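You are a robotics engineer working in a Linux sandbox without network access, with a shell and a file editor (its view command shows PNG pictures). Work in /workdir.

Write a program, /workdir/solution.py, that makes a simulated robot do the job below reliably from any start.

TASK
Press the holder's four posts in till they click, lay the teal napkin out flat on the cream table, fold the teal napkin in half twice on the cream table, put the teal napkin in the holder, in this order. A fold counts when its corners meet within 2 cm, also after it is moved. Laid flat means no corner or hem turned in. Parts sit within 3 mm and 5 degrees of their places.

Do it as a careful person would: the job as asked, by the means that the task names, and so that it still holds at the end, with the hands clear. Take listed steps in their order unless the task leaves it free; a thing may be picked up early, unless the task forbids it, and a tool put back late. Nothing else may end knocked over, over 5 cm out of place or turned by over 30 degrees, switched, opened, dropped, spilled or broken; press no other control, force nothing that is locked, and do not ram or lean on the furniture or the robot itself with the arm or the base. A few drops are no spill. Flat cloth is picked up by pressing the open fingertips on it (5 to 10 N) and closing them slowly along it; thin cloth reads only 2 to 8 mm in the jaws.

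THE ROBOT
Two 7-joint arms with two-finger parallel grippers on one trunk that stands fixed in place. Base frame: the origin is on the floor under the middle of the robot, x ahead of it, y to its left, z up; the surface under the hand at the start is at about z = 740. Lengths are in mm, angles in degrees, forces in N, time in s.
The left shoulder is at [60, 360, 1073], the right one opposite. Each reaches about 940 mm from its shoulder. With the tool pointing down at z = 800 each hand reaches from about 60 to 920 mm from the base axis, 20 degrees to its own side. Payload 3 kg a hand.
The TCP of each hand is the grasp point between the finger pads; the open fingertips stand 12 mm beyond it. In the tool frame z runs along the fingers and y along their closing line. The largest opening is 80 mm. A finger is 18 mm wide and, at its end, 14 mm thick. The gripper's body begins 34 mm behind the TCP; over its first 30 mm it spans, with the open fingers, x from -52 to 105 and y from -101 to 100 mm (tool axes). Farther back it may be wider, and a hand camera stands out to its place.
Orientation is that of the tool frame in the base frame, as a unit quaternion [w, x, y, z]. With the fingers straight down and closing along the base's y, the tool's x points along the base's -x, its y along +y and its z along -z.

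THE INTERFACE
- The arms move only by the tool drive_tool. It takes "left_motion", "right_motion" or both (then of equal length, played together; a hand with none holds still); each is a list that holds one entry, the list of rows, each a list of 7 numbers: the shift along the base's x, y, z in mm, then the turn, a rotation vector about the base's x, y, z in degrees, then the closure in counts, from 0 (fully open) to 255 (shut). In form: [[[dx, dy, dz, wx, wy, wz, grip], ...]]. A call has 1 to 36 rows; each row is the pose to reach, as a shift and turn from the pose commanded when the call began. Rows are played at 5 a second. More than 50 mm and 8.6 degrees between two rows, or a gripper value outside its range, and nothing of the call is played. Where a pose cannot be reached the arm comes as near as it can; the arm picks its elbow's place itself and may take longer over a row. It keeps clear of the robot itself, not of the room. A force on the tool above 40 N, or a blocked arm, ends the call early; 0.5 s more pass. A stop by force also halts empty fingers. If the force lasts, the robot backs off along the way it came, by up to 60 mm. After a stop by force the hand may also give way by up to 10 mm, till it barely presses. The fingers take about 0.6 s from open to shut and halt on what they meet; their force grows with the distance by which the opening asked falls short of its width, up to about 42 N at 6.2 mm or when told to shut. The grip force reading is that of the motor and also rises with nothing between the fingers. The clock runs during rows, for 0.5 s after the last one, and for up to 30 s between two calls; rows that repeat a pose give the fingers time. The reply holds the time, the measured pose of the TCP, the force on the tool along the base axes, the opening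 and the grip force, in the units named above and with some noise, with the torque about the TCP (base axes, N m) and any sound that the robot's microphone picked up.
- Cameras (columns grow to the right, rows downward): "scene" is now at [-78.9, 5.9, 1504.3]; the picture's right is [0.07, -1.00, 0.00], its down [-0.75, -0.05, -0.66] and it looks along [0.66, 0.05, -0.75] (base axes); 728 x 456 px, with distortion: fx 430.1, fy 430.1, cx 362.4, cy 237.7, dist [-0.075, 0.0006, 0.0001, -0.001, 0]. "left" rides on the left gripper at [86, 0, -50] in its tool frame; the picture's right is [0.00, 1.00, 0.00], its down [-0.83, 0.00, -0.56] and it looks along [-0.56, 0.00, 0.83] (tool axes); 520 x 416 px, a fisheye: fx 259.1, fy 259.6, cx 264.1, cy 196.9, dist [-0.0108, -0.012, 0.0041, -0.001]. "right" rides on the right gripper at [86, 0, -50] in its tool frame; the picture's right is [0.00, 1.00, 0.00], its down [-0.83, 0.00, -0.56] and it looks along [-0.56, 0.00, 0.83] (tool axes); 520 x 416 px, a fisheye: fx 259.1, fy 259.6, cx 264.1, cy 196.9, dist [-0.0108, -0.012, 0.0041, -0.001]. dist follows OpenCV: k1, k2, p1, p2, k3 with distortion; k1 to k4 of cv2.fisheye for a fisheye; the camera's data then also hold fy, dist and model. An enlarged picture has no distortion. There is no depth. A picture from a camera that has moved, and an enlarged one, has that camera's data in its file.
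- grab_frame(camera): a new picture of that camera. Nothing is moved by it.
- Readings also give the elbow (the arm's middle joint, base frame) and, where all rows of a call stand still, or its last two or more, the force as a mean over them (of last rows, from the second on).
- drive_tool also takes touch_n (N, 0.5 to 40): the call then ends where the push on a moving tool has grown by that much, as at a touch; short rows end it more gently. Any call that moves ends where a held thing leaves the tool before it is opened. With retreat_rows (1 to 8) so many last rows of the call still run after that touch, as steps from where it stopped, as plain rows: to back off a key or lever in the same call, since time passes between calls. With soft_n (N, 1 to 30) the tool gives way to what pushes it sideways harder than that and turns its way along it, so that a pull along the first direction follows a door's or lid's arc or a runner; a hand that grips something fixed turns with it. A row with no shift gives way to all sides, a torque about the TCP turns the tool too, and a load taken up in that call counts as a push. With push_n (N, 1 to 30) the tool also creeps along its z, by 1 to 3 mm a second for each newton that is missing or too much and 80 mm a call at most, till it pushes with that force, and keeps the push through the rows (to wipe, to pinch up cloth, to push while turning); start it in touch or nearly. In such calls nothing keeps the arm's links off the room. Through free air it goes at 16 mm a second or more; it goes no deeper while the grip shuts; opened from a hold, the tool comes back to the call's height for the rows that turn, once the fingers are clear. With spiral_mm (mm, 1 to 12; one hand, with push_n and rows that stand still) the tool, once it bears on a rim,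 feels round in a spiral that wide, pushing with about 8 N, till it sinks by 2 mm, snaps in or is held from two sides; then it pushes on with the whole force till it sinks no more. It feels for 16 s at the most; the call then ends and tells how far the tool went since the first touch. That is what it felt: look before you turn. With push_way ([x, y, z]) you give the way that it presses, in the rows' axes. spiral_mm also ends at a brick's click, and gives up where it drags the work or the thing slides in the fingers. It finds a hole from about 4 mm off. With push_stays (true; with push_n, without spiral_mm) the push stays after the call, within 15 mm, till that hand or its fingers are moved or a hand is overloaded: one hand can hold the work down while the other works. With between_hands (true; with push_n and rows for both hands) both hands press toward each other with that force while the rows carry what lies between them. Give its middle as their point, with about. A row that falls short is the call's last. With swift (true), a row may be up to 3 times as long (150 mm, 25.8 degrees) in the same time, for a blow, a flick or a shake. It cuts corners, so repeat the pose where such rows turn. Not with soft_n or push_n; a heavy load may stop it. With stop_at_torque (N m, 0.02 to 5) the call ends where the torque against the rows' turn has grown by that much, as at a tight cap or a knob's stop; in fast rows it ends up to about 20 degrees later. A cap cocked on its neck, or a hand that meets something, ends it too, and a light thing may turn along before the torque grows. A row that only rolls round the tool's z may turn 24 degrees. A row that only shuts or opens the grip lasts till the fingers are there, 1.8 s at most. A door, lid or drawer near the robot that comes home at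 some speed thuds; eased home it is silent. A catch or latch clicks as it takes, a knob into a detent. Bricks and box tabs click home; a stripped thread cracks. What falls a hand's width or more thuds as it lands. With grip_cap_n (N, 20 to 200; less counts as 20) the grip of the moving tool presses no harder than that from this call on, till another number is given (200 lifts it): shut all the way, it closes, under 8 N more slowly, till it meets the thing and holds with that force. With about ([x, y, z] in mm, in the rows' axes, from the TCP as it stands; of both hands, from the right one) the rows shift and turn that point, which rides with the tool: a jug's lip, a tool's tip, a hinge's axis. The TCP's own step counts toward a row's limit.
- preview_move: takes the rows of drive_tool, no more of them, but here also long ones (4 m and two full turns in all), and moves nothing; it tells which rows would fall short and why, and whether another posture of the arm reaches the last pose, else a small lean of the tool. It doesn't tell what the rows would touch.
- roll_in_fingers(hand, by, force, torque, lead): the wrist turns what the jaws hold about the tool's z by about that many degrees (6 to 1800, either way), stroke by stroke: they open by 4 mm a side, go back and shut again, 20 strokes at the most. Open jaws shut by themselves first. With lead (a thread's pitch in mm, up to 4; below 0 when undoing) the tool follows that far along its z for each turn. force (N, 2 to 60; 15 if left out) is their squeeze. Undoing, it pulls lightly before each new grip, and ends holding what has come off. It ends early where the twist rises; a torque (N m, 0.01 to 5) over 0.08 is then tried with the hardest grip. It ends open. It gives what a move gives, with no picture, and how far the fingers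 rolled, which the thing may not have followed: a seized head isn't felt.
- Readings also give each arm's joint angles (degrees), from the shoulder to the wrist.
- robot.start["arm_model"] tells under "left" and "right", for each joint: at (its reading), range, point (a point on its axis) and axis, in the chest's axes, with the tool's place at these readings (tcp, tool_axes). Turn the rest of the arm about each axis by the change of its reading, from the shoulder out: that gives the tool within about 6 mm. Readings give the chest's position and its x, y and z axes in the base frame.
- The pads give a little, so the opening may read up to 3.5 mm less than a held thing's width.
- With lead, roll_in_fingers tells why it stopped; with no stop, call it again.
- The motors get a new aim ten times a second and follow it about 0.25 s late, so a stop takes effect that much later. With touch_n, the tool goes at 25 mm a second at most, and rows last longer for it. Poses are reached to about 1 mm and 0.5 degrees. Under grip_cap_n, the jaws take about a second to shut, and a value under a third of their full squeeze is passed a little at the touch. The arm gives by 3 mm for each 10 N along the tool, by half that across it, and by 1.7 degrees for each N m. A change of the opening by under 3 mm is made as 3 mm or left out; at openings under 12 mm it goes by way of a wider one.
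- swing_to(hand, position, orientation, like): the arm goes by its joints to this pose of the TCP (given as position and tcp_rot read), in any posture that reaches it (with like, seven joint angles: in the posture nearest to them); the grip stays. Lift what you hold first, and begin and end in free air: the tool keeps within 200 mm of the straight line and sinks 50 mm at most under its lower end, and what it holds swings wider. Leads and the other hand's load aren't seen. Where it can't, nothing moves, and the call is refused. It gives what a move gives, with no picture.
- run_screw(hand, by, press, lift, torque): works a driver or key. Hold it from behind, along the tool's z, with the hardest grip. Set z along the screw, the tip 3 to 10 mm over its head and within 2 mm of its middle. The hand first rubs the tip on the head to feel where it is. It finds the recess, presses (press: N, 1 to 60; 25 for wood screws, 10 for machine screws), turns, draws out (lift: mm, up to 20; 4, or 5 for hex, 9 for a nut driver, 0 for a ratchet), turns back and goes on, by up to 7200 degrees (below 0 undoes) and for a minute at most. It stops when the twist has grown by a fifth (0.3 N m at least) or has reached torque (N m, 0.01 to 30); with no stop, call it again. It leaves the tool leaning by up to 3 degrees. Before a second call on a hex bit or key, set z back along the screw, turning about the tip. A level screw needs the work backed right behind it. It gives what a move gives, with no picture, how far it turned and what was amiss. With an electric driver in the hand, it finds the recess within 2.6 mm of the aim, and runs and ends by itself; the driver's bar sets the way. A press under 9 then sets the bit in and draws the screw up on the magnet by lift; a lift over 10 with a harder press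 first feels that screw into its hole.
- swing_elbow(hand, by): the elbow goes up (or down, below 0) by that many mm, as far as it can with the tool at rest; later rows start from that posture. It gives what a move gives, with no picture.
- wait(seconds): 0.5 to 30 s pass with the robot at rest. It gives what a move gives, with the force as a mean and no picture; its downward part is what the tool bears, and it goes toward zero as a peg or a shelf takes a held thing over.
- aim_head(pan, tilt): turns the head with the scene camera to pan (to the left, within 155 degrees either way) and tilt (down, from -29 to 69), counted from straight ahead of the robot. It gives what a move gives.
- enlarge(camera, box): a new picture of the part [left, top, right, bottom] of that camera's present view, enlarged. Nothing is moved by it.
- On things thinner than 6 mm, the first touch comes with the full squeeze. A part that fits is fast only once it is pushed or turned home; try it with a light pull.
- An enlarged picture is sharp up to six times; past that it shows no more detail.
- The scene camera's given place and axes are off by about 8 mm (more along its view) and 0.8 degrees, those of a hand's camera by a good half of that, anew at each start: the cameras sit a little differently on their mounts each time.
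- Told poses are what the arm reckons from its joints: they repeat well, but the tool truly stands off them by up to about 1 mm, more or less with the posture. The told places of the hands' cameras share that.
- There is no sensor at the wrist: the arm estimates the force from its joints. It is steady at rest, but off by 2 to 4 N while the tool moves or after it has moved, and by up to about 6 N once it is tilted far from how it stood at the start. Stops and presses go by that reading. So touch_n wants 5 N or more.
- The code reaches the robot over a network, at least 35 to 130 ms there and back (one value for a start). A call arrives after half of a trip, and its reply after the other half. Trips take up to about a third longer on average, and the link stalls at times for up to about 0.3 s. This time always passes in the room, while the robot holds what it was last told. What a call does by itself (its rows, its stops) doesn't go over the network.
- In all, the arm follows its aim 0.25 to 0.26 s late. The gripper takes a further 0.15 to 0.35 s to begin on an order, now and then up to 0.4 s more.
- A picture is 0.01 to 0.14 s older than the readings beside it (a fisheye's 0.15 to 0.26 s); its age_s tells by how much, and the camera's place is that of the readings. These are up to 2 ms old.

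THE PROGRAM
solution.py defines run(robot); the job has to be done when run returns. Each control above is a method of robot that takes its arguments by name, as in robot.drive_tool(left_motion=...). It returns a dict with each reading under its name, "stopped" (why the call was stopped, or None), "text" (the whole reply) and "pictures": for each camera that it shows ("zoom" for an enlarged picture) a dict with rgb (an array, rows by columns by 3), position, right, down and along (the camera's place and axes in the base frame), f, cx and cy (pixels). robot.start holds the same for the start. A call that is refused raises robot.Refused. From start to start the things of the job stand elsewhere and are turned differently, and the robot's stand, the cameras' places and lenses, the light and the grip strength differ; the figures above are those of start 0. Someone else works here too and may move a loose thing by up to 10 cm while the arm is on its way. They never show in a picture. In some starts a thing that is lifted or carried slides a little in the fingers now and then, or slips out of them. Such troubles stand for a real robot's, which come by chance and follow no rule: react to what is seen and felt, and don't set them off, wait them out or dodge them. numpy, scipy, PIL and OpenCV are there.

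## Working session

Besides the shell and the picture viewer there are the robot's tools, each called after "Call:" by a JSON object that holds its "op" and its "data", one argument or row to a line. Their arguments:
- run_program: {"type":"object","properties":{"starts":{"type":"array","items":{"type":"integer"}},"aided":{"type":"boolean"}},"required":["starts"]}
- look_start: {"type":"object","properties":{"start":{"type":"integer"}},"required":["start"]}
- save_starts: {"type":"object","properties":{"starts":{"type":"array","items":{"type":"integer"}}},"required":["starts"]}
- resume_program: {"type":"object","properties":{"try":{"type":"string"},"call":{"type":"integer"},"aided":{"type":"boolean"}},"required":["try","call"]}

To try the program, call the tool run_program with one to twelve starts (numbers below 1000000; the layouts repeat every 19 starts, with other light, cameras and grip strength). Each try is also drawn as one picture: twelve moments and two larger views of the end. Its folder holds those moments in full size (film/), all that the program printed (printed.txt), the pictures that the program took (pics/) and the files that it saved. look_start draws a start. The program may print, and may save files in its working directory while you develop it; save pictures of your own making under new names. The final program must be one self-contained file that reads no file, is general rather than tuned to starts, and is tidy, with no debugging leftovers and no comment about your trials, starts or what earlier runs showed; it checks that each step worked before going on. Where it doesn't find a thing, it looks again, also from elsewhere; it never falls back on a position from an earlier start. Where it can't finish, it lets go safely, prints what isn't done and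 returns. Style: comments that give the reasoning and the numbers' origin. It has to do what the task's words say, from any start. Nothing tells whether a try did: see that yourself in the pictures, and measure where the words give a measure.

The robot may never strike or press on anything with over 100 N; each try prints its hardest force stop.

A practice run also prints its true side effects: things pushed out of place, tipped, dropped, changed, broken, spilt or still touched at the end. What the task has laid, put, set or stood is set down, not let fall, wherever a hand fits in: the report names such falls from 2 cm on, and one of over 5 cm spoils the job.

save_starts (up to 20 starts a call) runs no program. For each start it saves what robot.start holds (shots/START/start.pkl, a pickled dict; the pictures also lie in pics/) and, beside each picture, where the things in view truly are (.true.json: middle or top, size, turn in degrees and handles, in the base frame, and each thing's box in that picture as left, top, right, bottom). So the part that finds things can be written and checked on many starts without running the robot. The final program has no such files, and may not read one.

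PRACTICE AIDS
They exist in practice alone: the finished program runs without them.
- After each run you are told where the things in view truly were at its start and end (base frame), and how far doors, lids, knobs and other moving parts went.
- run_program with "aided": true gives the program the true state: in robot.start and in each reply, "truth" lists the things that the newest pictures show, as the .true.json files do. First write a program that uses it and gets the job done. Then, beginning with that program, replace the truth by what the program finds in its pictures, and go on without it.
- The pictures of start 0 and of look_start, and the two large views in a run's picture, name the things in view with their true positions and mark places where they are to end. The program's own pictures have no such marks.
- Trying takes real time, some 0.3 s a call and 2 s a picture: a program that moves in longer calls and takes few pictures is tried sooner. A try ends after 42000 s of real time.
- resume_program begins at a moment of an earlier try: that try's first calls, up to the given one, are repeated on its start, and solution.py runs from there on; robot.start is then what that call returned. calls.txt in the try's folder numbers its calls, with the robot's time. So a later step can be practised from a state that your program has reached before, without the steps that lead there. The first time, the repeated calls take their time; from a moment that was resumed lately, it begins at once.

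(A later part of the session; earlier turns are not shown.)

```bash
cd /workdir && cat src/a_core.py src/f_cloth.py
```

```text
import contextlib
import itertools
import math

import cv2
import numpy as np
from scipy import ndimage, optimize
from scipy.spatial.transform import Rotation
import time, pickle, json  # DEV
np.set_printoptions(precision=1, suppress=True, linewidth=200)  # DEV
def log(*a): open("log.txt", "a").write(" ".join(str(x) for x in a) + "\n")  # DEV

# Lengths are in mm, angles in degrees, forces in N; places are in the base frame.

# ---- The robot, from its description ----
HANDS = ("left", "right")
OTHER = {"left": "right", "right": "left"}
SIDE = {"left": 1.0, "right": -1.0}
SHOULDER = {"left": np.array([60.0, 360.0, 1073.0]), "right": np.array([60.0, -360.0, 1073.0])}
DOWN = np.diag([-1.0, 1.0, -1.0])   # fingers down, hand camera toward the robot
UP = np.array([0.0, 0.0, 1.0])
FULL_OPEN = 80.0
TIP = 12.0                          # the fingertips stand this far beyond the TCP
FINGER = (18.0, 14.0)               # a fingertip's width and thickness
WRIST_BACK, WRIST_OFF = 207.0, 88.0  # the wrist's middle from the TCP (arm model)
UPPER_ARM, FOREARM = 327.0, 393.0   # (arm model)
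ELBOW_MAX_Y = 388.0                 # the elbow bulges by 95 mm, and the wall on the left may stand at 515
ARM_MAX, ARM_MIN = 690.0, 245.0     # shoulder to wrist: 719 stretched, 225 folded, less a margin
ROLL_RANGE = {"left": (-195.0, 105.0), "right": (-105.0, 195.0)}  # last joint, less 14 degrees
MAX_ROWS = 36

TABLE_Z = 740.0


class Trouble(Exception):
    """A step has failed in a way that trying again does not mend."""


# ---- Geometry ----

def unit(v):
    v = np.asarray(v, float)
    return v / max(np.linalg.norm(v), 1e-9)


def heading(deg):
    """The level unit vector at that angle from the base's x."""
    return np.array([math.cos(math.radians(deg)), math.sin(math.radians(deg))])


def angle_of(v):
    return math.degrees(math.atan2(v[1], v[0]))


def wrap(deg, period=360.0):
    return (deg + period / 2) % period - period / 2


def left_of(v):
    return np.array([-v[1], v[0]])


def at(xy, z):
    return np.array([xy[0], xy[1], z], float)


def dist(a, b):
    return float(np.linalg.norm(np.asarray(a, float) - np.asarray(b, float)))


def placed(points, pose):
    """Points of a thing's own plane in the base frame; its pose is (x, y, angle)."""
    u = heading(pose[2])
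    return np.asarray(pose[:2]) + np.asarray(points, float) @ np.array([u, left_of(u)])


def rectangle(length, width):
    return np.array([[-1, -1], [1, -1], [1, 1], [-1, 1]]) * [length / 2, width / 2]


class Pose:
    """A tool pose: the TCP, a yaw about the vertical and a lean.

    At yaw 0 the hand camera looks along +x and the jaws close along y. The
    lean is a level vector: the fingers point that way by its length in degrees.
    Blending these numbers never winds the wrist the long way round.
    """

    def __init__(self, p, yaw=0.0, lean=(0.0, 0.0)):
        self.p, self.yaw, self.lean = np.array(p, float), float(yaw), np.array(lean, float)

    @property
    def rot(self):
        swing, turn = (cv2.Rodrigues(np.radians(v))[0] for v in ([self.lean[1], -self.lean[0], 0], [0, 0, self.yaw]))
        return swing @ turn @ DOWN

    def moved(self, shift):
        return Pose(self.p + shift, self.yaw, self.lean)

    @property
    def tilt(self):
        return float(self.lean @ heading(self.yaw))

    def at_height(self, z):
        return Pose(at(self.p, z), self.yaw, self.lean)

    def blend(self, other, t):
        return Pose(self.p + t * (other.p - self.p), self.yaw + t * (other.yaw - self.yaw),
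                    self.lean + t * (other.lean - self.lean))
    def __repr__(self): return f"<{self.p} yaw {self.yaw:.0f} lean {self.lean}>"  # DEV


def tilted(p, yaw, tilt):
    """A pose tilted about the jaws' closing line, so both fingertips stay level; above 0 the camera dips."""
    return Pose(p, yaw, tilt * heading(yaw))


def dip(tilt):
    """How far under the TCP a tilted finger's lowest edge lies."""
    return TIP * math.cos(math.radians(tilt)) + FINGER[0] / 2 * math.sin(math.radians(abs(tilt)))


def bearing(hand, p):
    """The direction from that hand's shoulder to a place."""
    return angle_of(np.asarray(p)[:2] - SHOULDER[hand][:2])


def wrist_of(hand, pose):
    z = pose.rot[:, 2]
    flange = pose.p - WRIST_BACK * z
    # The wrist's middle lies beside the tool's axis, toward the forearm, which comes from above.
    back = SHOULDER[hand] + 150.0 * UP - flange
    return flange + WRIST_OFF * unit(back - (back @ z) * z)


def elbow_of(hand, wrist):
    """The elbow stands in the arm's upright plane; a hand drawn in sends it back and outward."""
    arm = wrist - SHOULDER[hand]
    length = np.linalg.norm(arm)
    rise = math.asin(arm[2] / length) + math.acos((UPPER_ARM ** 2 + length ** 2 - FOREARM ** 2) / (2 * UPPER_ARM * length))
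    return SHOULDER[hand] + UPPER_ARM * at(math.cos(rise) * unit(arm[:2]), math.sin(rise))


def reaches(hand, pose, spare=0.0):
    """Whether the arm gets there with its last joint in range and its elbow off the wall."""
    wrist, (low, high) = wrist_of(hand, pose), ROLL_RANGE[hand]
    return (ARM_MIN + spare <= dist(wrist, SHOULDER[hand]) <= ARM_MAX - spare
            and low <= pose.yaw - bearing(hand, pose.p) <= high
            and (hand == "right" or elbow_of(hand, wrist)[1] < max(ELBOW_MAX_Y, wrist[1])))


def wrist_bend(hand, pose):
    """The angle between forearm and fingers at a pose within reach."""
    wrist = wrist_of(hand, pose)
    return math.degrees(math.acos(unit(wrist - elbow_of(hand, wrist)) @ pose.rot[:, 2]))


# ---- Cameras ----

class View:
    """A picture with its camera's place, corrected by a mount error (turn, shift in its axes)."""

    def __init__(self, picture, error=np.zeros(6)):
        self.picture, self.rgb = picture, picture["rgb"]
        told = np.array([picture["right"], picture["down"], picture["along"]], float).T
        told = Rotation.from_matrix(told).as_matrix()
        self.axes = told @ Rotation.from_rotvec(error[:3], degrees=True).as_matrix()
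        self.eye = np.asarray(picture["position"], float) + told @ error[3:]
        self.focal = np.array([picture["f"], picture.get("fy", picture["f"])])
        self.middle = np.array([picture["cx"], picture["cy"]])
        self.size = np.array(self.rgb.shape[1::-1])

    def project(self, points):
        """The pixels of points (any shape ending in 3)."""
        c = (np.asarray(points, float) - self.eye) @ self.axes
        k, model = self.picture.get("dist"), self.picture.get("model")
        if model == "fisheye":
            r = np.maximum(np.hypot(c[..., 0], c[..., 1]), 1e-9)
            t = np.arctan2(r, c[..., 2])
            bent = t * (1 + k[0] * t ** 2 + k[1] * t ** 4 + k[2] * t ** 6 + k[3] * t ** 8)
            xy = c[..., :2] * (np.where(t < 1.5, bent, 9.0) / r)[..., None]
        else:
            xy = c[..., :2] / np.maximum(c[..., 2:], 1.0)
            if model == "radial":
                x, y = np.clip(xy[..., 0], -1.5, 1.5), np.clip(xy[..., 1], -1.5, 1.5)
                r2 = x * x + y * y
                gain = 1 + k[0] * r2 + k[1] * r2 ** 2 + k[4] * r2 ** 3
                xy = np.stack([x * gain + 2 * k[2] * x * y + k[3] * (r2 + 2 * x * x),
                               y * gain + k[2] * (r2 + 2 * y * y) + 2 * k[3] * x * y], -1)
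        return xy * self.focal + self.middle

    def rays(self, pixels):
        """Unit directions in the base frame through pixels (n by 2)."""
        xy = (np.asarray(pixels, float).reshape(-1, 1, 2) - self.middle) / self.focal
        k, model = self.picture.get("dist"), self.picture.get("model")
        if model == "fisheye":
            xy = cv2.fisheye.undistortPoints(xy, np.eye(3), np.asarray(k, float))
        elif model == "radial":
            xy = cv2.undistortPoints(xy, np.eye(3), np.asarray(k, float))
        d = np.c_[xy.reshape(-1, 2), np.ones(len(xy))] @ self.axes.T
        return d / np.linalg.norm(d, axis=1, keepdims=True)

    def on_level(self, pixels, z):
        """Where the rays through pixels meet the level plane at height z (n by 2)."""
        d = self.rays(pixels)
        return (self.eye + d * ((z - self.eye[2]) / np.minimum(d[:, 2], -1e-3))[:, None])[:, :2]

    def sample(self, points, image=None):
        """The picture's values at points (rows by columns by 3); 0 outside the picture."""
        uv = self.project(points).astype(np.float32)
        return cv2.remap(self.rgb if image is None else image, uv[..., 0], uv[..., 1], cv2.INTER_LINEAR)


class Chart:
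    """A level map seen from above, with x up and y to the left, `step` mm to a cell."""

    def __init__(self, centre, half, step):
        self.step = step
        self.origin = np.asarray(centre[:2], float) + half
        self.shape = tuple(np.round(np.ones(2) * 2 * half / step).astype(int) + 1)

    def places(self, cells):
        return self.origin - np.asarray(cells, float)[..., ::-1] * self.step

    def cells(self, places):
        """(column, row) of places."""
        return ((self.origin - np.asarray(places, float)[..., :2]) / self.step)[..., ::-1]

    def grid(self, z):
        rows, cols = np.indices(self.shape)
        return np.dstack([self.places(np.dstack([cols, rows])), np.full(self.shape, float(z))])

    def mask(self, polygon):
        out = np.zeros(self.shape, np.uint8)
        cv2.fillPoly(out, [np.round(self.cells(polygon) * 16).astype(np.int32)], 1, shift=4)
        return out > 0


# ---- The robot's calls ----

class Rig:
    """Keeps the latest readings and turns poses into rows."""

    def __init__(self, robot):
        self.robot = robot
        self.now = dict(robot.start)
        self.opening = {h: self.width(h) if self.width(h) > 16 else 0.0 for h in HANDS}
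        self.mount = {c: np.zeros(6) for c in ("scene",) + HANDS}
        self.clicks = 0

    def note(self, reply):
        self.now.update(reply)
        self.clicks += "snap" in str(reply.get("heard"))
        if reply.get("heard"): log("      heard", reply["heard"], self.now["time_s"])  # DEV
        if self.now["left_elbow"][1] > 410: log("      ELBOW", self.now["left_elbow"], self.pose("left"), self.now["left_joint angles"])  # DEV
        return reply

    def width(self, hand):
        return self.now[hand + "_width"]

    def force(self, hand):
        return np.array(self.now[hand + "_wrist_force"], float)

    def rot(self, hand):
        w, x, y, z = self.now[hand + "_tcp_rot"]
        return Rotation.from_quat([x, y, z, w]).as_matrix()

    def pose(self, hand):
        rot, p = self.rot(hand), self.now[hand + "_position"]
        z = rot[:, 2]
        lean = unit(z[:2]) * math.degrees(math.acos(np.clip(-z[2], -1, 1)))
        yaw = angle_of((Pose(p, 0.0, lean).rot @ DOWN).T @ -rot[:, 0])
        middle = bearing(hand, p) + np.mean(ROLL_RANGE[hand])
        return Pose(p, middle + wrap(yaw - middle), lean)

    @staticmethod
    def row(p0, rot0, p, rot, opening):
        turn = Rotation.from_matrix(rot @ rot0.T).as_rotvec(degrees=True)
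        return [*map(float, p - p0), *map(float, turn), int(np.clip(round(255 * (1 - opening / FULL_OPEN)), 0, 255))]

    def can_follow(self, way):
        """Whether the robot's own preview finds a list of {hand: pose} within reach and clear of itself."""
        motions = {hand + "_motion": [[self.row(self.pose(hand).p, self.rot(hand), poses[hand].p, poses[hand].rot, 0)
                                       for poses in way]] for hand in way[0]}
        try:
            text = self.robot.preview_move(**motions)["text"]
        except self.robot.Refused:
            log("      preview refused")  # DEV
            return False
        if "fall short" in text: log("      preview", text.replace("\n", " | ")[:200])  # DEV
        return "fall short" not in text

    def play(self, rows, **options):
        """Plays {hand: [(pose or None for 'stay', opening), ...]}; a stop ends it."""
        count = len(next(iter(rows.values())))
        base = {h: (self.pose(h).p, self.rot(h)) for h in rows}
        for first in range(0, count, MAX_ROWS):
            motions = {}
            for hand, steps in rows.items():
                p0, rot0 = base[hand]
                out = []
                for pose, opening in steps[first:first + MAX_ROWS]:
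                    p, rot = (p0, rot0) if pose is None else (pose.p, pose.rot)
                    out.append(self.row(p0, rot0, p, rot, opening))
                base[hand], self.opening[hand] = (p, rot), opening
                motions[hand + "_motion"] = [out]
            reply = self.note(self.robot.drive_tool(**motions, **options))
            if reply["stopped"]:
                log("      stop:", reply["stopped"][:110], {h: self.pose(h) for h in rows})  # DEV
                break
        return reply

    def follow(self, ways, speed=200.0, opening=None, rest=0, **options):
        """Takes the hands through {hand: [poses]} together, starting and ending gently."""
        ways = {h: [self.pose(h)] + list(w) for h, w in ways.items()}
        legs = len(next(iter(ways.values()))) - 1
        # Each leg's length in rows: five rows a second, at most 45 mm and 7.5 degrees a row.
        spans = [max(max(dist(w[i].p, w[i + 1].p) / min(speed / 5, 45.0),
                         math.hypot(w[i + 1].yaw - w[i].yaw, dist(w[i].lean, w[i + 1].lean)) / 7.0, 1e-3)
                     for w in ways.values()) for i in range(legs)]
        marks = np.r_[0.0, np.cumsum(spans)]
        count = math.ceil(marks[-1]) + (1 if marks[-1] > 1.5 else 0)
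        steps = np.ones(count)
        steps[[0, -1]] = 0.5
        times = np.interp(np.cumsum(steps) / steps.sum() * marks[-1], marks, np.arange(legs + 1))
        rows = {}
        for hand, way in ways.items():
            gap = self.opening[hand] if opening is None else opening
            poses = [way[min(int(t), legs - 1)].blend(way[min(int(t), legs - 1) + 1], t - min(int(t), legs - 1))
                     for t in times]
            rows[hand] = [(pose, gap) for pose in poses + poses[-1:] * rest]
        return self.play(rows, **options)

    def go(self, goals, **options):
        return self.follow({h: [pose] for h, pose in goals.items()}, **options)

    def set_jaws(self, hands, opening, rows=1, rest=2, **options):
        """Takes the jaws to that opening in so many rows, with the hands at rest."""
        return self.play({h: [(None, w) for w in np.linspace(self.opening[h], opening, rows + 1)[1:]]
                          + [(None, opening)] * rest for h in hands}, **options)

    def swing(self, hand, pose, joints):
        """Goes to a pose by the joints, to the posture nearest to those angles; by rows if that is refused."""
        x, y, z, w = map(float, Rotation.from_matrix(pose.rot).as_quat())
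        try:
            self.note(self.robot.swing_to(hand=hand, position=pose.p.tolist(), orientation=[w, x, y, z],
                                          like=[float(angle) for angle in joints]))
        except self.robot.Refused:
            log("      swing refused")  # DEV
            self.go({hand: pose})

    def raise_elbow(self, hand):
        """Brings an elbow that has dodged outward back over its arm, if it can, with the tool at rest."""
        with contextlib.suppress(self.robot.Refused):
            self.note(self.robot.swing_elbow(hand=hand, by=80.0))

    def wait(self, seconds):
        return self.note(self.robot.wait(seconds=seconds))

    def look(self, camera):
        picture = self.note(self.robot.grab_frame(camera=camera))["pictures"][camera]
        return View(picture, self.mount[camera])

    def enlarge(self, view, points):
        """The part of the head's present view that holds these points, enlarged."""
        pixels = view.project(points)
        box = np.r_[np.maximum(pixels.min(0), 0), np.minimum(pixels.max(0), view.size - 1)]
        reply = self.note(self.robot.enlarge(camera="scene", box=[int(v) for v in box]))
        return View(reply["pictures"]["zoom"], self.mount["scene"])
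# DEV<


def devtruth(rig, name):
    t = rig.now.get("truth") or []
    t = t["things"] if isinstance(t, dict) else t
    return [(x.get("centre"), x.get("tilt"), x.get("yaw")) if "own_corners" not in x else (np.array(x["own_corners"]).astype(int).tolist(), x["lies_open"], x["top_z"]) for x in t if x["name"] == name]
# DEV>
# ---- Handling cloth ----

PINCH_JAWS = 44.0           # narrower jaws raise no ridge in a cloth this stiff
PINCH_PUSH = 7.0            # the task gives 5 to 10 N
HOLDING = 0.9               # one layer reads about 1.8 in the jaws, empty ones up to 0.7
TOUCH_Z = TABLE_Z + TIP     # the TCP with the fingertips on the table
OVER_POSTS = 835.0          # the TCP with the fingertips 10 mm over a post
# A brush, as (way out from a corner's tip, fingertips over the table): low to draw out a ruck,
# then higher to turn a standing flap of 16 mm over by its tip, and down on that flap.
BRUSH = ((-52, 4.5), (-26, 4.5), (-12, 9), (6, 9), (6, 1.5))


class Pinch:
    """Where open jaws come down on the cloth, and the angle across which they close, give or take `slack`.

    The hand shifts by `sweep` as they close; at half the jaws' width one finger stands still and the other rakes.
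    With no push, they close just over the cloth, round something that stands up from it.
    """

    def __init__(self, place, angle, jaws=PINCH_JAWS, sweep=(0.0, 0.0), slack=0, push=PINCH_PUSH):
        self.place, self.angle, self.jaws, self.slack, self.push = np.array(place), angle, jaws, slack, push
        self.sweep = np.array(sweep)


class Hold:
    """The hands that hold the cloth, moving as one body; its angle is square to the line between them."""

    def __init__(self, poses):
        places = [pose.p[:2] for pose in poses.values()]
        self.middle, self.gap = np.mean(places, 0), dist(places[0], places[-1])
        self.angle = wrap(angle_of(places[0] - places[-1]) - 90) if len(poses) == 2 else 0.0
        self.yaws = {hand: pose.yaw - self.angle for hand, pose in poses.items()}

    def poses(self, middle, z, angle):
        """The hands' poses there, leaning along that angle as little as their reach allows; or None."""
        ahead = heading(angle)
        for lean in (0, 8, -8, 16, -16, 24, -24, 32, 40, 48, 56):
            poses = {hand: Pose(at(middle + SIDE[hand] * self.gap / 2 * left_of(ahead), z), yaw + angle, lean * ahead)
                     for hand, yaw in self.yaws.items()}
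            if all(reaches(hand, pose) for hand, pose in poses.items()):
                return poses
        return None

    def lift_way(self, middle, z, angle):
        """Up by 200 mm at the most, and on in an even turn to that place."""
        low = min(z, TOUCH_Z + 200)
        return [self.poses(self.middle + t * (middle - self.middle), low + t * (z - low),
                           self.angle + t * (angle - self.angle)) for t in np.linspace(0, 1, 5)]


class Hands:
    """Pinches, carries and lets go of the napkin."""

    def __init__(self, room):
        self.room, self.rig = room, room.rig
        self.pinches = {}

    # -- planning --

    @staticmethod
    def footprint(pose):
        """The outline of the hand's body from above."""
        return cv2.convexHull(np.vstack([pose.p + HAND_BODY @ pose.rot.T, pose.p])[:, :2].astype(np.float32))

    def apart(self, poses):
        """Whether the hands keep 15 mm between them."""
        outlines = [self.footprint(pose) for pose in poses]
        return all(cv2.pointPolygonTest(one, tuple(map(float, p)), True) < -15
                   for one, other in itertools.permutations(outlines, 2)
                   for t in (0, 0.25, 0.5, 0.75) for p in (other + t * (np.roll(other, 1, 0) - other))[:, 0])

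    def stances(self, hand, pinch):
        """(cost, pose) of the best ways in which a hand can make that pinch."""
        out = []
        for turn in range(-pinch.slack, pinch.slack + 1, 30):
            for half in range(-2, 3):
                yaw = wrap(pinch.angle, 180) + turn + 180 * half
                poses = (tilted(at(pinch.place, self.room.level_at(pinch.place) + dip(tilt)), yaw, tilt)
                         for tilt in (0, 12, -15, 22, -28))
                # With the wrist nearly straight the arm misjudges its push, by as much as 60 N.
                pose = next((pose for pose in poses if self.room.clear(hand, pose, pinch.jaws)
                             and (wrist_bend(hand, pose) > 20 or not pinch.push)), None)
                if pose is not None:
                    out.append((0.3 * abs(turn) + abs(pose.tilt) + 0.1 * abs(yaw - bearing(hand, pinch.place)), pose))
        return sorted(out, key=lambda option: option[0])[:7]

    def plan(self, pinches, route):
        """The best poses for {hand: pinch} from which `route` finds the hold a clear way; or None."""
        options = itertools.product(*(self.stances(hand, pinch) for hand, pinch in pinches.items()))
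        previews = 0
        for option in sorted(options, key=lambda option: sum(cost for cost, _ in option)):
            poses = {hand: pose for hand, (_, pose) in zip(pinches, option)}
            way = self.apart(poses.values()) and route(Hold(poses))
            if way and all(way) and all(self.room.clear(hand, pose, 0.0) for stop in way for hand, pose in stop.items()):
                above = [{hand: self.rig.pose(hand).blend(pose.at_height(TRAVEL_Z + 30), t) for hand, pose in poses.items()}
                         for t in (0.5, 1)]
                if self.rig.can_follow(above + [poses] + way):
                    return poses
                previews += 1
                if previews == 3:
                    break
        return None

    # -- moving --

    def holds(self, hand):
        return self.rig.width(hand) > HOLDING

    def poses(self, hands=None):
        return {hand: self.rig.pose(hand) for hand in hands or self.pinches}

    def shift(self, by, hands=None, **options):
        return self.rig.go({hand: pose.moved(by) for hand, pose in self.poses(hands).items()}, **options)

    def hover(self, pinches, poses):
        """Takes the open hands to over their poses; False if they didn't get there."""
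        self.pinches = pinches
        jaws = max(pinch.jaws for pinch in pinches.values())
        self.rig.follow({h: [pose.at_height(TRAVEL_Z + 30), pose.at_height(TRAVEL_Z)] for h, pose in poses.items()},
                        speed=225, opening=jaws, rest=1)
        for hand in poses:
            self.room.mind_elbow(hand)
        return all(dist(self.rig.pose(h).p, pose.at_height(TRAVEL_Z).p) < 8 for h, pose in poses.items())

    def descend(self, poses, jaws=None):
        """Comes down to those poses; from a post's height on by touch, since things may have been moved."""
        self.rig.go({h: pose.at_height(max(min(self.rig.pose(h).p[2], OVER_POSTS), pose.p[2] + 20)) for h, pose in poses.items()},
                    speed=150, opening=jaws)
        self.rig.go(poses, speed=40, touch_n=12)

    def press(self, force, hands):
        """Lets the hands creep down till they push with that force."""
        for _ in range(5):
            self.rig.play({h: [(None, self.rig.opening[h])] * 5 for h in hands}, push_n=force, push_way=STRAIGHT_DOWN)
            if min(self.rig.force(hand)[2] for hand in hands) > 0.7 * force:
                break

    def work_jaws(self, opening, shifts, rows, **options):
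        """Takes the jaws evenly to an opening while each hand of {hand: shift} shifts level."""
        steps = np.r_[np.linspace(0, 1, rows + 1)[1:], 1, 1]
        self.rig.play({h: [(pose.moved(at(t * shifts[h], 0)), (1 - t) * self.rig.opening[h] + t * opening) for t in steps]
                       for h, pose in self.poses(shifts).items()}, **options)

    def pinch(self, poses, jaws=None):
        """From above, presses the fingers on the cloth, closes them and lifts a little; True if all hold."""
        push = max(pinch.push for pinch in self.pinches.values())
        self.descend({h: pose.moved((10 if push else 7) * UP) for h, pose in poses.items()}, jaws)
        if push:
            self.press(push, poses)
        off = [(self.rig.pose(h).p - poses[h].p) for h in poses]; f = [self.rig.force(h)[2] for h in poses]  # DEV
        self.work_jaws(0.0, {h: self.pinches[h].sweep for h in poses}, 8,
                       **(dict(push_n=push, push_way=STRAIGHT_DOWN) if push else {}))
        self.shift(15 * UP, poses, speed=60)
        log("  pinch", *poses.values(), "off", *off, "F", np.array(f), "w", [self.rig.width(h) for h in poses], "t", self.rig.now["time_s"])  # DEV
        return all(map(self.holds, poses))

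    def carry(self, way, speed, rest=1):
        """Takes the hands through a list of {hand: pose}; True if they get to its end and still hold.

        A call ends early where a hand loses its hold or an elbow has to dodge, so it goes on from there.
        """
        way = list(filter(None, way))
        for _ in range(4):
            way = [self.poses()] + way
            reply = self.rig.follow({h: [poses[h] for poses in way[1:]] for h in self.pinches}, speed, rest=rest)
            now = self.poses()
            if all(dist(now[h].p, way[-1][h].p) < 8 for h in now):
                return all(map(self.holds, now))
            log("  short", now, [l for l in reply["text"].splitlines() if "out of reach" in l])  # DEV
            if "blocked" in str(reply["stopped"]):
                self.rig.raise_elbow("left")
            elif max(np.linalg.norm(self.rig.force(hand)) for hand in now) > 25:
                break
            detours = [sum(dist(a[h].p, now[h].p) + dist(now[h].p, b[h].p) - dist(a[h].p, b[h].p) for h in now)
                       for a, b in zip(way, way[1:])]
            way = way[int(np.argmin(detours)) + 1:]
        return False

    def draw_taut(self, most, ease):
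        """Parts the hands slowly till the cloth pulls, and eases off, or till they are `most` apart."""
        hold = Hold(self.poses())

        def part(by, **options):
            way = at(left_of(heading(hold.angle)) * by / 2, 0)
            return self.rig.go({h: pose.moved(SIDE[h] * way) for h, pose in self.poses().items()}, **options)

        if len(self.pinches) == 2 and hold.gap < most and part(most - hold.gap, speed=14, touch_n=6)["stopped"]:
            f = [self.rig.force(h)[1] for h in HANDS]  # DEV
            part(-ease, speed=40)
            log("  taut", round(hold.gap), round(Hold(self.poses()).gap), np.array(f), np.array([self.rig.force(h)[1] for h in HANDS]))  # DEV

    def set_down(self):
        """Where a carry has ended early, takes the cloth down to the middle of the lane."""
        if any(self.holds(h) and pose.p[2] > self.room.level_at(pose.p) + TIP + 40 for h, pose in self.poses().items()):
            hold = Hold(self.poses())
            log("  set down", self.poses())  # DEV
            high = max(TRAVEL_Z, *(pose.p[2] for pose in self.poses().values()))
            spot = np.array([self.room.table[0] - 20, self.room.lane])
            self.carry([hold.poses(hold.middle, high, hold.angle), hold.poses(spot - [60, 0], high, hold.angle / 2),
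                        hold.poses(spot, OVER_POSTS, 0)], 120)
            if all(pose.p[2] < OVER_POSTS + 10 for pose in self.poses().values()):
                self.descend({h: pose.at_height(TOUCH_Z + 14) for h, pose in self.poses().items()})

    def let_go(self, shifts=None):
        """Opens the jaws and rises."""
        self.set_down()
        self.work_jaws(max(pinch.jaws for pinch in self.pinches.values()),
                       shifts or {h: -pinch.sweep for h, pinch in self.pinches.items()}, 6)
        self.shift(40 * UP, speed=80)
        self.rig.go({h: pose.at_height(max(pose.p[2], TRAVEL_Z + 55)) for h, pose in self.poses().items()})

    def heap_aside(self, outline, avoid):
        """Lifts the napkin by a pinch near its middle, but off the places to avoid, and heaps it on open table."""
        spot = self.room.open_spot(130.0)

        def route(hold):
            return [hold.poses(place, TOUCH_Z + z, 0) for place, z in
                    ((hold.middle, 150), (hold.middle, 350), (spot - [50, 0], 350), (spot, 150), (spot + [40, 0], 25))]

        places = [place for place in Chart(outline.middle, 120.0, 20.0).grid(0)[..., :2].reshape(-1, 2)
                  if outline.depth(place) > 20 and all(dist(place, other) > 45 for other in avoid)]
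        for place, hand in itertools.product(sorted(places, key=lambda place: dist(place, outline.middle)), HANDS):
            pinches = {hand: Pinch(place, 0, 56.0, slack=90)}
            poses = self.plan(pinches, route)
            if poses:
                if self.hover(pinches, poses) and self.pinch(poses):
                    self.carry(route(Hold(self.poses())), 120)
                return self.let_go()

    def stroke(self, place, out):
        """(hand, poses) of a brush outward over a corner, begun with the camera over that corner; or None."""
        strokes = []
        for hand, tilt, turn in itertools.product(HANDS, (0, 12, -15, -28), range(-180, 181, 30)):
            way = [tilted(at(place + step * out, TABLE_Z + dip(tilt) + gap), bearing(hand, place) + turn, tilt)
                   for step, gap in BRUSH]
            if all(self.room.clear(hand, pose, 0.0) for pose in (way[0], way[-1])) and reaches(hand, way[0].at_height(TRAVEL_Z + 55)):
                cost = abs(tilt) + 15 * heading(way[0].yaw) @ out + 0.05 * abs(turn) - 10 * SIDE[hand] * out[1]
                strokes.append((cost, hand, way))
        return min(strokes, key=lambda stroke: stroke[0])[1:] if strokes else None

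    def brush(self, hand, way):
        """Makes that stroke with shut fingers, and rests on the corner, since a crease gives slowly."""
        self.descend({hand: way[0]}, 0.0)
        self.rig.follow({hand: way[1:]}, speed=25, rest=8, touch_n=12)
        self.shift(25 * UP, [hand], speed=80)
```

```bash
cd /workdir && cat src/g_napkin.py src/h_main.py
```

```text
# ---- Steps 2 to 4: the napkin ----

WIDEST_HOLD = 340.0     # two corners of a hem are held about 310 apart
FOLD_HANG = 170.0       # how deep a half hangs under the fingertips, less what is in the jaws
TEAL_AREA = (NAPKIN - LINE) ** 2
POINTED = 28.5          # between the bluntness of an open corner and that of one turned in
NEAT, PASSABLE, ASKEW = 12.0, 17.0, 50.0
NEAREST_X = 310.0       # the hands fold up no closer to the trunk


class Napkin:
    """Lays the napkin flat, folds it twice and puts it in the holder."""

    def __init__(self, room):
        self.room, self.rig, self.hands = room, room.rig, Hands(room)
        self.near = room.table[0] - TABLE_SIZE[0] / 2
        self.laid = None    # where the hands last let go, and the way they were going
        self.rim = 0.0      # how much of the pale line shows along the last crease
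        self.chance = np.random.default_rng(0)

    def clear_lane(self):
        """Slides the holder to the table's right edge; the work is done between it and the block."""
        room = self.room
        room.slide_holder(np.array([np.clip(room.holder[0], self.near + 150, 660),
                                    room.table[1] - TABLE_SIZE[1] / 2 + 142, 90 * round(room.holder[2] / 90)]), 15.0, 8.0)
        room.refind_block()
        right = placed(rectangle(HOLDER_SIDE, HOLDER_SIDE), room.holder)[:, 1].max()
        left = placed(rectangle(*BLOCK_SIZE), room.block)[:, 1].min()
        room.lane = min(right + 280, max((right + left) / 2, left - 225))
        log("lane", round(self.room.lane), "near", round(self.near), "between", round(right), round(left)); dump_state(room)  # DEV

    def see(self, tag="", level=TABLE_Z + 2):
        """The napkin's outline from the head, which turns if it has to search."""
        room = self.room
        room.park()
        for aim in HEAD_AIMS:
            view, cream = room.look_from(aim), room.cream["scene"]
            rough = Outline(view, cream, room.table, level)
            if rough.found:
                low, high = rough.points.min(0) - 60, rough.points.max(0) + 60
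                view = self.rig.enlarge(view, [(x, y, level) for x in (low[0], high[0]) for y in (low[1], high[1])])
                outline = Outline(view, cream, room.table, level)
                if outline.found:
                    keep(room, tag, view); log("SEE", tag, outline.box.round(), round(outline.length), round(outline.width), "fill", round(outline.fill, 3), "cell", round(outline.least_cell, 2), "area", round(outline.area / 1000), "C", sum(t.true for t in outline.tips), told(self.rig), "t", round(self.rig.now["time_s"]))  # DEV
                    return outline
        raise Trouble("the napkin is not to be seen")

    def sight(self, outline, pinches, poses):
        """Hovers and returns each hand's (view, shift of the cloth from the outline); None if that fails."""
        if not self.hands.hover(pinches, poses):
            log("  hover failed", self.hands.poses())  # DEV
            return None
        sights = {}
        for hand, pinch in pinches.items():
            view = self.room.look(hand)
            shift, agreement = outline.shift_to(view, self.room.cream[hand], pinch.place)
            keep(self.room, "hover", view, hand); log("  shift", hand, shift, round(agreement, 2))  # DEV
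            if agreement < 0.5:     # it has been moved; cloth that is in its place scores 0.8 and more
                return None
            sights[hand] = view, shift
        # Closer than 150 mm the arms dodge each other, and the left one meets the wall: so the hands keep their gap.
        hold = Hold(poses)
        if 0 < hold.gap < 175:
            line = left_of(heading(hold.angle))
            mean = np.mean([shift @ line for _, shift in sights.values()])
            sights = {hand: (view, shift + (mean - shift @ line) * line) for hand, (view, shift) in sights.items()}
        return sights

    def lay_way(self, hold, end, angle, length, hang, way=1):
        """The way that lifts a cloth of that length, which hangs `hang` deep, and lays it down behind the hands.

        They stop at `end`. Where the reach allows, the hem first touches on a slope of 1 in 3, so it trails and
        cannot tuck under; from then on the hands go ahead faster than they sink, which draws the cloth straight.
        """
        ahead = way * heading(angle)
        for lead in (125, 90, 60, 35, 10):
            start = end - (length + lead) * ahead
            if start[0] > NEAREST_X and hold.poses(start, TOUCH_Z + hang + 35, angle):
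                break
        marks = ((length + lead, hang + 5), (length - 25, hang - 50), (55, 32), (22, 9), (0, 8))
        return (hold.lift_way(start, TOUCH_Z + hang + 35, angle),
                [hold.poses(end - back * ahead, TOUCH_Z + z, angle) for back, z in marks])

    # -- laying it flat --

    def open_corner(self, place, out):
        """Brushes out the corner near that place; returns where it is, and whether it then ends in a point."""
        room, found = self.room, None
        for brushed in (False, True):
            stroke = self.hands.stroke(place, out)
            if stroke is None:
                break
            hand, way = stroke
            room.park([OTHER[hand]])
            room.travel(hand, way[0].at_height(TRAVEL_Z), rest=1)
            view = room.look(hand)
            found = find_corner(view, room.cream[hand], place, out)
            keep(room, "corner", view, hand); log("  corner", hand, place.astype(int), found and (found[0].astype(int), found[1]), corner_truth(self.rig, view, place))  # DEV
            if found is None:
                break
            way, place = [pose.moved(at(found[0] - place, 0)) for pose in way], found[0]
            if not brushed and all(room.clear(hand, pose, 0.0) for pose in way):
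                room.travel(hand, way[0].at_height(TRAVEL_Z))
                self.hands.brush(hand, way)
        return place, found is not None and found[1] < POINTED

    def trailed(self, place):
        """How far behind the hands a place lay when they last let go."""
        return 0.0 if self.laid is None else (self.laid[0] - place) @ self.laid[1]

    def lay_flat(self):
        """Takes the napkin up and lays it down till it lies flat, and returns its outline."""
        tucks, by_hem = 0, False
        for _ in range(20):
            outline = self.see("s0")
            if outline.area > 0.72 * TEAL_AREA and outline.fill > 0.83:
                # Corners that were held by their tips may have turned under; a brush would set that crease.
                every = by_hem or outline.least_cell > 0.78 and outline.area > 0.96 * TEAL_AREA
                corners = [self.open_corner(tip.place, out) for tip, out in sorted(outline.corners(), key=lambda c: c[1][1])
                           if tip.opening < 135 and (every or self.trailed(tip.place) > 190)]
                blunt = [place for place, pointed in corners if not pointed]
                outline = self.see("s0b")
                # A hem turned in leaves its cells under 0.7; ridges left by the fingers take them to 0.72 at worst.
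                if (len(corners) == 4 and not blunt and outline.least_cell > 0.7 and outline.fill > 0.935
                        and outline.area > 0.955 * TEAL_AREA):
                    log('FLAT')  # DEV
                    return outline
                for tip in outline.tips:
                    tip.blunt = any(dist(tip.place, place) < 45 for place in blunt)
                tucks += outline.area > 0.85 * TEAL_AREA and any(self.trailed(place) > 190 for place in blunt)
                log(" blunt", [b.astype(int) for b in blunt], "tucks", tucks)  # DEV
            for _, pinches, angle, way in self.moves(outline):
                by_hem = any(next(iter(pinches.values())).sweep)
                # A corner that stays turned in after hanging free is creased under; face down, it can be brushed open.
                flip = tucks >= (1 if by_hem else 3)
                if self.spread(outline, pinches, angle, -way if flip else way):
                    log(" flipped" * flip)  # DEV
                    tucks, by_hem = (0, False) if flip else (tucks, by_hem)
                    break
            else:
                raise Trouble("no part of the napkin can be reached")
        raise Trouble("the napkin would not lie flat")

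    def tip_worth(self, tip):
        """How likely a tip is one of the napkin's corners; they hang lowest, so they trail when it is laid down."""
        if tip.blunt:
            return 0.0
        return ((3.0 if tip.true else np.interp(tip.opening, (60, 100, 140), (1.6, 1.0, 0.2)))
                + np.interp(self.trailed(tip.place), (70, 220), (0, 2)))

    def pair_worth(self, outline, a, b):
        """How likely two tips are the ends of one hem; from those the napkin hangs flat."""
        span, line = dist(a.place, b.place), unit(b.place - a.place)
        worth = self.tip_worth(a) + self.tip_worth(b) + np.interp(span, (150, 340, 390, 430), (0, 1.5, 1.5, -3))
        # Between opposite corners the outline is much longer than a hem.
        worth += np.interp(abs(wrap(a.along - b.along, outline.girth)), (400, 480), (0, -5))
        # A true corner's hems run off at 135 degrees to its way out.
        return worth + sum(np.interp(tip.out @ way, (-0.96, -0.86, -0.5, -0.2), (-2, 1.5, 1.5, 0))
                           for tip, way in ((a, line), (b, -line)) if tip.true)

    def tip_pinch(self, tip):
        """A blunt tip may be a corner that is turned in; the pinch keeps behind that, or it would set the crease."""
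        depth = 48 if tip.blunt else 28 if tip.true else np.interp(tip.opening, (100, 115), (28, 48))
        return Pinch(tip.place - depth * tip.out, angle_of(tip.out) + 90, slack=60)

    def hem_pinches(self, left, right, inward):
        """Each hand rakes its corner along the hem, so that nothing is left beyond the fingers to turn over."""
        along = unit(left.place - right.place)
        return {hand: Pinch(tip.place - SIDE[hand] * (PINCH_JAWS / 2 + 3) * along + 4 * inward,
                            angle_of(inward), sweep=-SIDE[hand] * along * PINCH_JAWS / 2)
                for hand, tip in (("left", left), ("right", right))}

    def moves(self, outline):
        """(worth, pinches, angle, way) of the ways to take the napkin up and lay it down more open.

        An edge is drawn the way it faces, so the cloth doesn't turn over in the fingers.
        """
        moves = []
        for left, right in itertools.permutations(outline.tips, 2):
            span, angle = dist(left.place, right.place), wrap(angle_of(left.place - right.place) - 90)
            pinches = {"left": self.tip_pinch(left), "right": self.tip_pinch(right)}
            # The arms need more room when one hand is behind the other, and most with the right one ahead.
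            if dist(*(pinch.place for pinch in pinches.values())) < np.interp(angle, (-60, -30, 35, 60), (260, 165, 165, 210)):
                continue
            if -60 < angle < 100:
                worth = self.pair_worth(outline, left, right) - abs(angle) / 50
                way = 1 if ((left.place + right.place) / 2 - outline.middle) @ heading(angle) > 0 else -1
                moves.append((worth, pinches, 0, way))
                if (300 < span < 385 and outline.area > 0.63 * TEAL_AREA
                        and all(tip.opening < 122 and not tip.blunt for tip in (left, right))):
                    moves.append((worth + 3, self.hem_pinches(left, right, -way * heading(angle)), 0, way))
        for tip, hand, angle in itertools.product(outline.tips, HANDS, (-35, -15)):
            moves.append((self.tip_worth(tip) - 1.5 - angle / 70, {hand: self.tip_pinch(tip)}, angle, 1))
        # Some chance keeps a move that achieved nothing from coming again and again.
        return sorted(moves, key=lambda move: -move[0] - 0.6 * self.chance.random())

    def spread(self, outline, pinches, angle, way):
        """Takes the napkin up by those pinches, draws it taut and lays it down; False if no way is found."""
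        hands = self.hands
        size = (350.0, 320.0) if len(pinches) == 2 else (450.0, 420.0)
        end = np.array([max(780, self.near + 400) if way > 0 else max(400, self.near + 20), self.room.lane])
        end[1] += 200 * heading(angle)[1]

        def route(hold):
            lift = self.lay_way(hold, end, angle, *size, way)[0]
            hold.gap = hold.gap and max(hold.gap, 290.0 if any(pinches["left"].sweep) else WIDEST_HOLD)
            return lift + self.lay_way(hold, end, angle, *size, way)[1]

        poses = hands.plan(pinches, route)
        if poses is None:
            return False
        log(" move", "hem" if any(next(iter(pinches.values())).sweep) else "tips", way, {h: p.place.astype(int) for h, p in pinches.items()})  # DEV
        sights = self.sight(outline, pinches, poses)
        if sights is None:
            return True
        poses = {hand: pose.moved(at(sights[hand][1], 0)) for hand, pose in poses.items()}
        hands.pinch(poses)
        for hand, pose in poses.items():
            deeper = pose.moved(at(12 * unit(outline.middle - pose.p[:2]), 0))
            if not hands.holds(hand) and self.room.clear(hand, deeper, 56.0):
                hands.pinch({hand: deeper}, 56.0)
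        if all(map(hands.holds, poses)):
            if hands.carry(route(Hold(hands.poses()))[:5], 200):
                hands.draw_taut(WIDEST_HOLD, 8.0)
            log("  hang", round(Hold(hands.poses()).gap), [self.rig.width(h) for h in poses], told(self.rig))  # DEV
            hands.carry(self.lay_way(Hold(hands.poses()), end, angle, *size, way)[1], 150)
            self.laid = end, way * heading(angle)
        hands.let_go()
        return True

    # -- folding --

    def fold(self, outline, across, insets, jaws, middle, angle):
        """Halves the napkin: both hands pinch the crease and lift it, so the halves hang together, and lay it down.

        `across` is about the direction square to the crease. The folded cloth comes to lie round `middle`,
        with the crease toward `angle`. False if nothing was moved.
        """
        hands = self.hands
        ahead = outline.side(across)[0]
        along, reach = outline.side(across + 90)

        def route(hold):
            return sum(self.lay_way(hold, middle + 73 * heading(angle), angle, NAPKIN / 2 - 5, FOLD_HANG), [])

        for inset in insets:
            pinches = {hand: Pinch(outline.box[:2] + SIDE[hand] * (reach - inset[hand]) * along, angle_of(along), jaws, push=9)
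                       for hand in HANDS}
            poses = hands.plan(pinches, route)
            if poses and (inset is insets[-1] or not any(pose.tilt for pose in poses.values())):
                break
        sights = poses and self.sight(outline, pinches, poses)
        if not sights:
            log("  no fold", poses)  # DEV
            return False
        # The napkin's middle runs along one edge of its middle line: the edge toward the bordered hem.
        offset = LINE / 2 * outline.bordered_way(ahead)
        for hand, (view, shift) in sights.items():
            place = pinches[hand].place + shift
            line = find_line(view, self.room.cream[hand], place - SIDE[hand] * 10 * along, ahead)
            place = place + offset + (0 if line is None else (line - place) @ ahead * ahead)
            poses[hand] = poses[hand].moved(at(place - pinches[hand].place, 0))
        self.rim = 6.0 if offset @ heading(Hold(poses).angle) > 0 else 0.0
        log("  centring", centring(self.rig, poses, ahead, offset))  # DEV
        hands.pinch(poses)
        self.lay_folded(route, jaws, angle, 110)
        return True

    def lay_folded(self, route, jaws, angle, speed):
        """Lifts the pinched crease and lays the cloth down along a route."""
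        hands = self.hands
        if all(map(hands.holds, HANDS)):
            way = route(Hold(hands.poses()))
            hands.carry(way[:5], 120, rest=4)
            for h in HANDS: keep(self.room, "hang", self.rig.look(h), h)  # DEV
            log("  hang", [self.rig.width(h) for h in HANDS], told(self.rig))  # DEV
            hands.carry(way[5:], speed)
        # The trailing fingers stand still as the jaws open, so the crease falls forward.
        hands.let_go(dict.fromkeys(HANDS, jaws / 2 * heading(angle)))

    def fold_first(self, outline):
        """Lays the strip aslant: the hands can't stand behind each other as close as the second fold needs."""
        insets = [{"left": 18, "right": right} for right in (18, 32, 46, 60)]
        return self.fold(outline, 0, insets, 60.0, np.array([max(575, self.near + 215), self.room.lane - 20]), -50)

    def fold_second(self, outline):
        """Wider jaws, for the lower layer's ridge rises less than the upper one's."""
        inset = dict.fromkeys(HANDS, outline.width / 2 - 78)
        return self.fold(outline, outline.box[2], [inset], 72.0, np.array([575.0, 165.0]), 0)

    def strip_misfit(self, outline):
        """About how far the corners are from meeting: each half sticks out by half of it."""
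        return max(abs(outline.length - 367), 2 * abs(outline.width - 187), 400 * (0.955 - outline.fill))

    def square_misfit(self, outline):
        return max(2 * abs(outline.length - 190), 2 * abs(outline.width - 183), 400 * (0.955 - outline.fill))

    def lay_strip_again(self, outline):
        self.lay_again(outline, np.array([max(575, self.near + 215), self.room.lane - 20]), -50, 160)

    def lay_square_again(self, outline):
        self.lay_again(outline, np.array([575.0, 165.0]), 0, 75)

    # -- into the holder --

    def fetch_holder(self):
        """Slides the holder to where both hands reach it, to the right of the folded napkin."""
        room = self.room
        room.slide_holder(np.array([np.clip(room.holder[0], self.near + 150, 590), -140.0, 90 * round(room.holder[2] / 90)]))

    def take_crease(self, outline, facing, spacing, route, angle, speed):
        """Takes the folded napkin up by its crease, which stands up aslant, and lays it down along a route."""
        hands = self.hands
        out, reach = outline.side(facing)
        for jaws, depth, sweep, push in ((34.0, 9, 5, 0), (44.0, 7, 22, PINCH_PUSH)):
            log("  crease", jaws, depth, sweep, push, "rim", self.rim)  # DEV
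            inward = (depth - self.rim) * -out
            pinches = {hand: Pinch(outline.box[:2] + reach * out + inward + SIDE[hand] * spacing * left_of(out),
                                   angle_of(out) + 90, jaws, -sweep * out, push=push) for hand in HANDS}
            poses = hands.plan(pinches, route)
            sights = poses and self.sight(outline, pinches, poses)
            if not sights:
                log("  no crease", poses)  # DEV
                return False
            for hand, (view, shift) in sights.items():
                guess = pinches[hand].place - inward + shift
                edge = find_edge(view, self.room.cream[hand], guess, out)
                log("  edge", guess, edge)  # DEV
                poses[hand] = poses[hand].moved(at((guess if edge is None else edge) + inward - pinches[hand].place, 0))
            held = hands.pinch(poses)
            for h in HANDS: keep(self.room, "crease", self.rig.look(h), h)  # DEV
            self.lay_folded(route, jaws, angle, speed)
            if held:
                break
        return True

    def lay_again(self, outline, middle, angle, spacing):
        def route(hold):
            return sum(self.lay_way(hold, middle + 80 * heading(angle), angle, NAPKIN / 2 - 5, FOLD_HANG + 5), [])

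        return self.take_crease(outline, angle, spacing, route, angle, 110)

    def load(self, outline):
        """Lays the napkin down between the posts; its hems come down just behind the nearest one."""
        holder = self.room.holder
        angle = wrap(holder[2], 90)
        hang = FOLD_HANG
        marks = ((-95, hang + 70), (-102, hang + 5), (-55, hang - 15), (0, 112), (60, 38), (85, 14))

        def route(hold):
            lay = [hold.poses(holder[:2] + s * heading(angle), HOLDER_Z + TIP + z, angle) for s, z in marks]
            lift = hold.lift_way(holder[:2] + marks[0][0] * heading(angle), HOLDER_Z + TIP + marks[0][1], angle)
            return [hold.poses(hold.middle, HOLDER_Z + TIP + marks[0][1], hold.angle)] + [
                poses and {h: pose.at_height(HOLDER_Z + TIP + marks[0][1]) for h, pose in poses.items()} for poses in lift[1:]] + lay[1:]

        return self.take_crease(outline, 0, 76, route, angle, 70)

    def is_loaded(self, outline):
        own = (outline.points - self.room.holder[:2]) @ np.array([heading(self.room.holder[2]), heading(self.room.holder[2] + 90)]).T
        return np.abs(own).max() < 125 and outline.length < 205 and outline.width > 145 and outline.fill > 0.88

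    def halve(self, outline, fold, lay_again, misfit):
        """Makes a fold and checks it; returns the folded napkin's outline, or None if it has come out wrong."""
        area = outline.area
        for _ in range(3):
            fold(outline)
            outline = self.see(fold.__name__)
            if outline.area < 0.92 * area:     # else the crease has not been got hold of
                break
        for _ in range(2):
            log(" misfit", round(misfit(outline)))  # DEV
            if not NEAT < misfit(outline) < ASKEW:
                break
            lay_again(outline)
            outline = self.see("again")
        log(" misfit", round(misfit(outline)))  # DEV
        return outline if misfit(outline) < PASSABLE else None

    def put_in_holder(self):
        """True once the folded napkin is seen to lie between the posts."""
        for _ in range(3):
            self.fetch_holder()
            outline = self.see("fetched")
            if self.square_misfit(outline) > ASKEW:
                break
            self.load(outline)
            if self.is_loaded(self.see("loaded", HOLDER_Z + 6)):
                return True
        return False

    def run(self):
        """Where a step has failed its check, it all begins again with laying the napkin flat."""
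        for _ in range(5):
            self.clear_lane()
            outline = self.halve(self.lay_flat(), self.fold_first, self.lay_strip_again, self.strip_misfit)
            outline = outline and self.halve(outline, self.fold_second, self.lay_square_again, self.square_misfit)
            if outline and self.put_in_holder():
                return
        raise Trouble("the napkin is not folded and in the holder")
# ---- The job ----

def run(robot):
    room = Room(robot)
    left_to_do = ["posts pressed in", "napkin laid flat, folded twice and put in the holder"]
    try:
        if not (room.survey() or room.survey()):
            raise Trouble("the holder's holes could not be made out")
        Posts(room).run()
        left_to_do.pop(0)
        log("posts done", room.rig.now["time_s"])  # DEV
        Napkin(room).run()
        left_to_do.pop(0)
    except Trouble as trouble:
        print(f"Not done: {'; '.join(left_to_do)} ({trouble}).")
    if room.home is not None:
        room.slide_holder(room.home)
    room.park()
    Napkin(room).see("end", HOLDER_Z + 6)  # DEV
```

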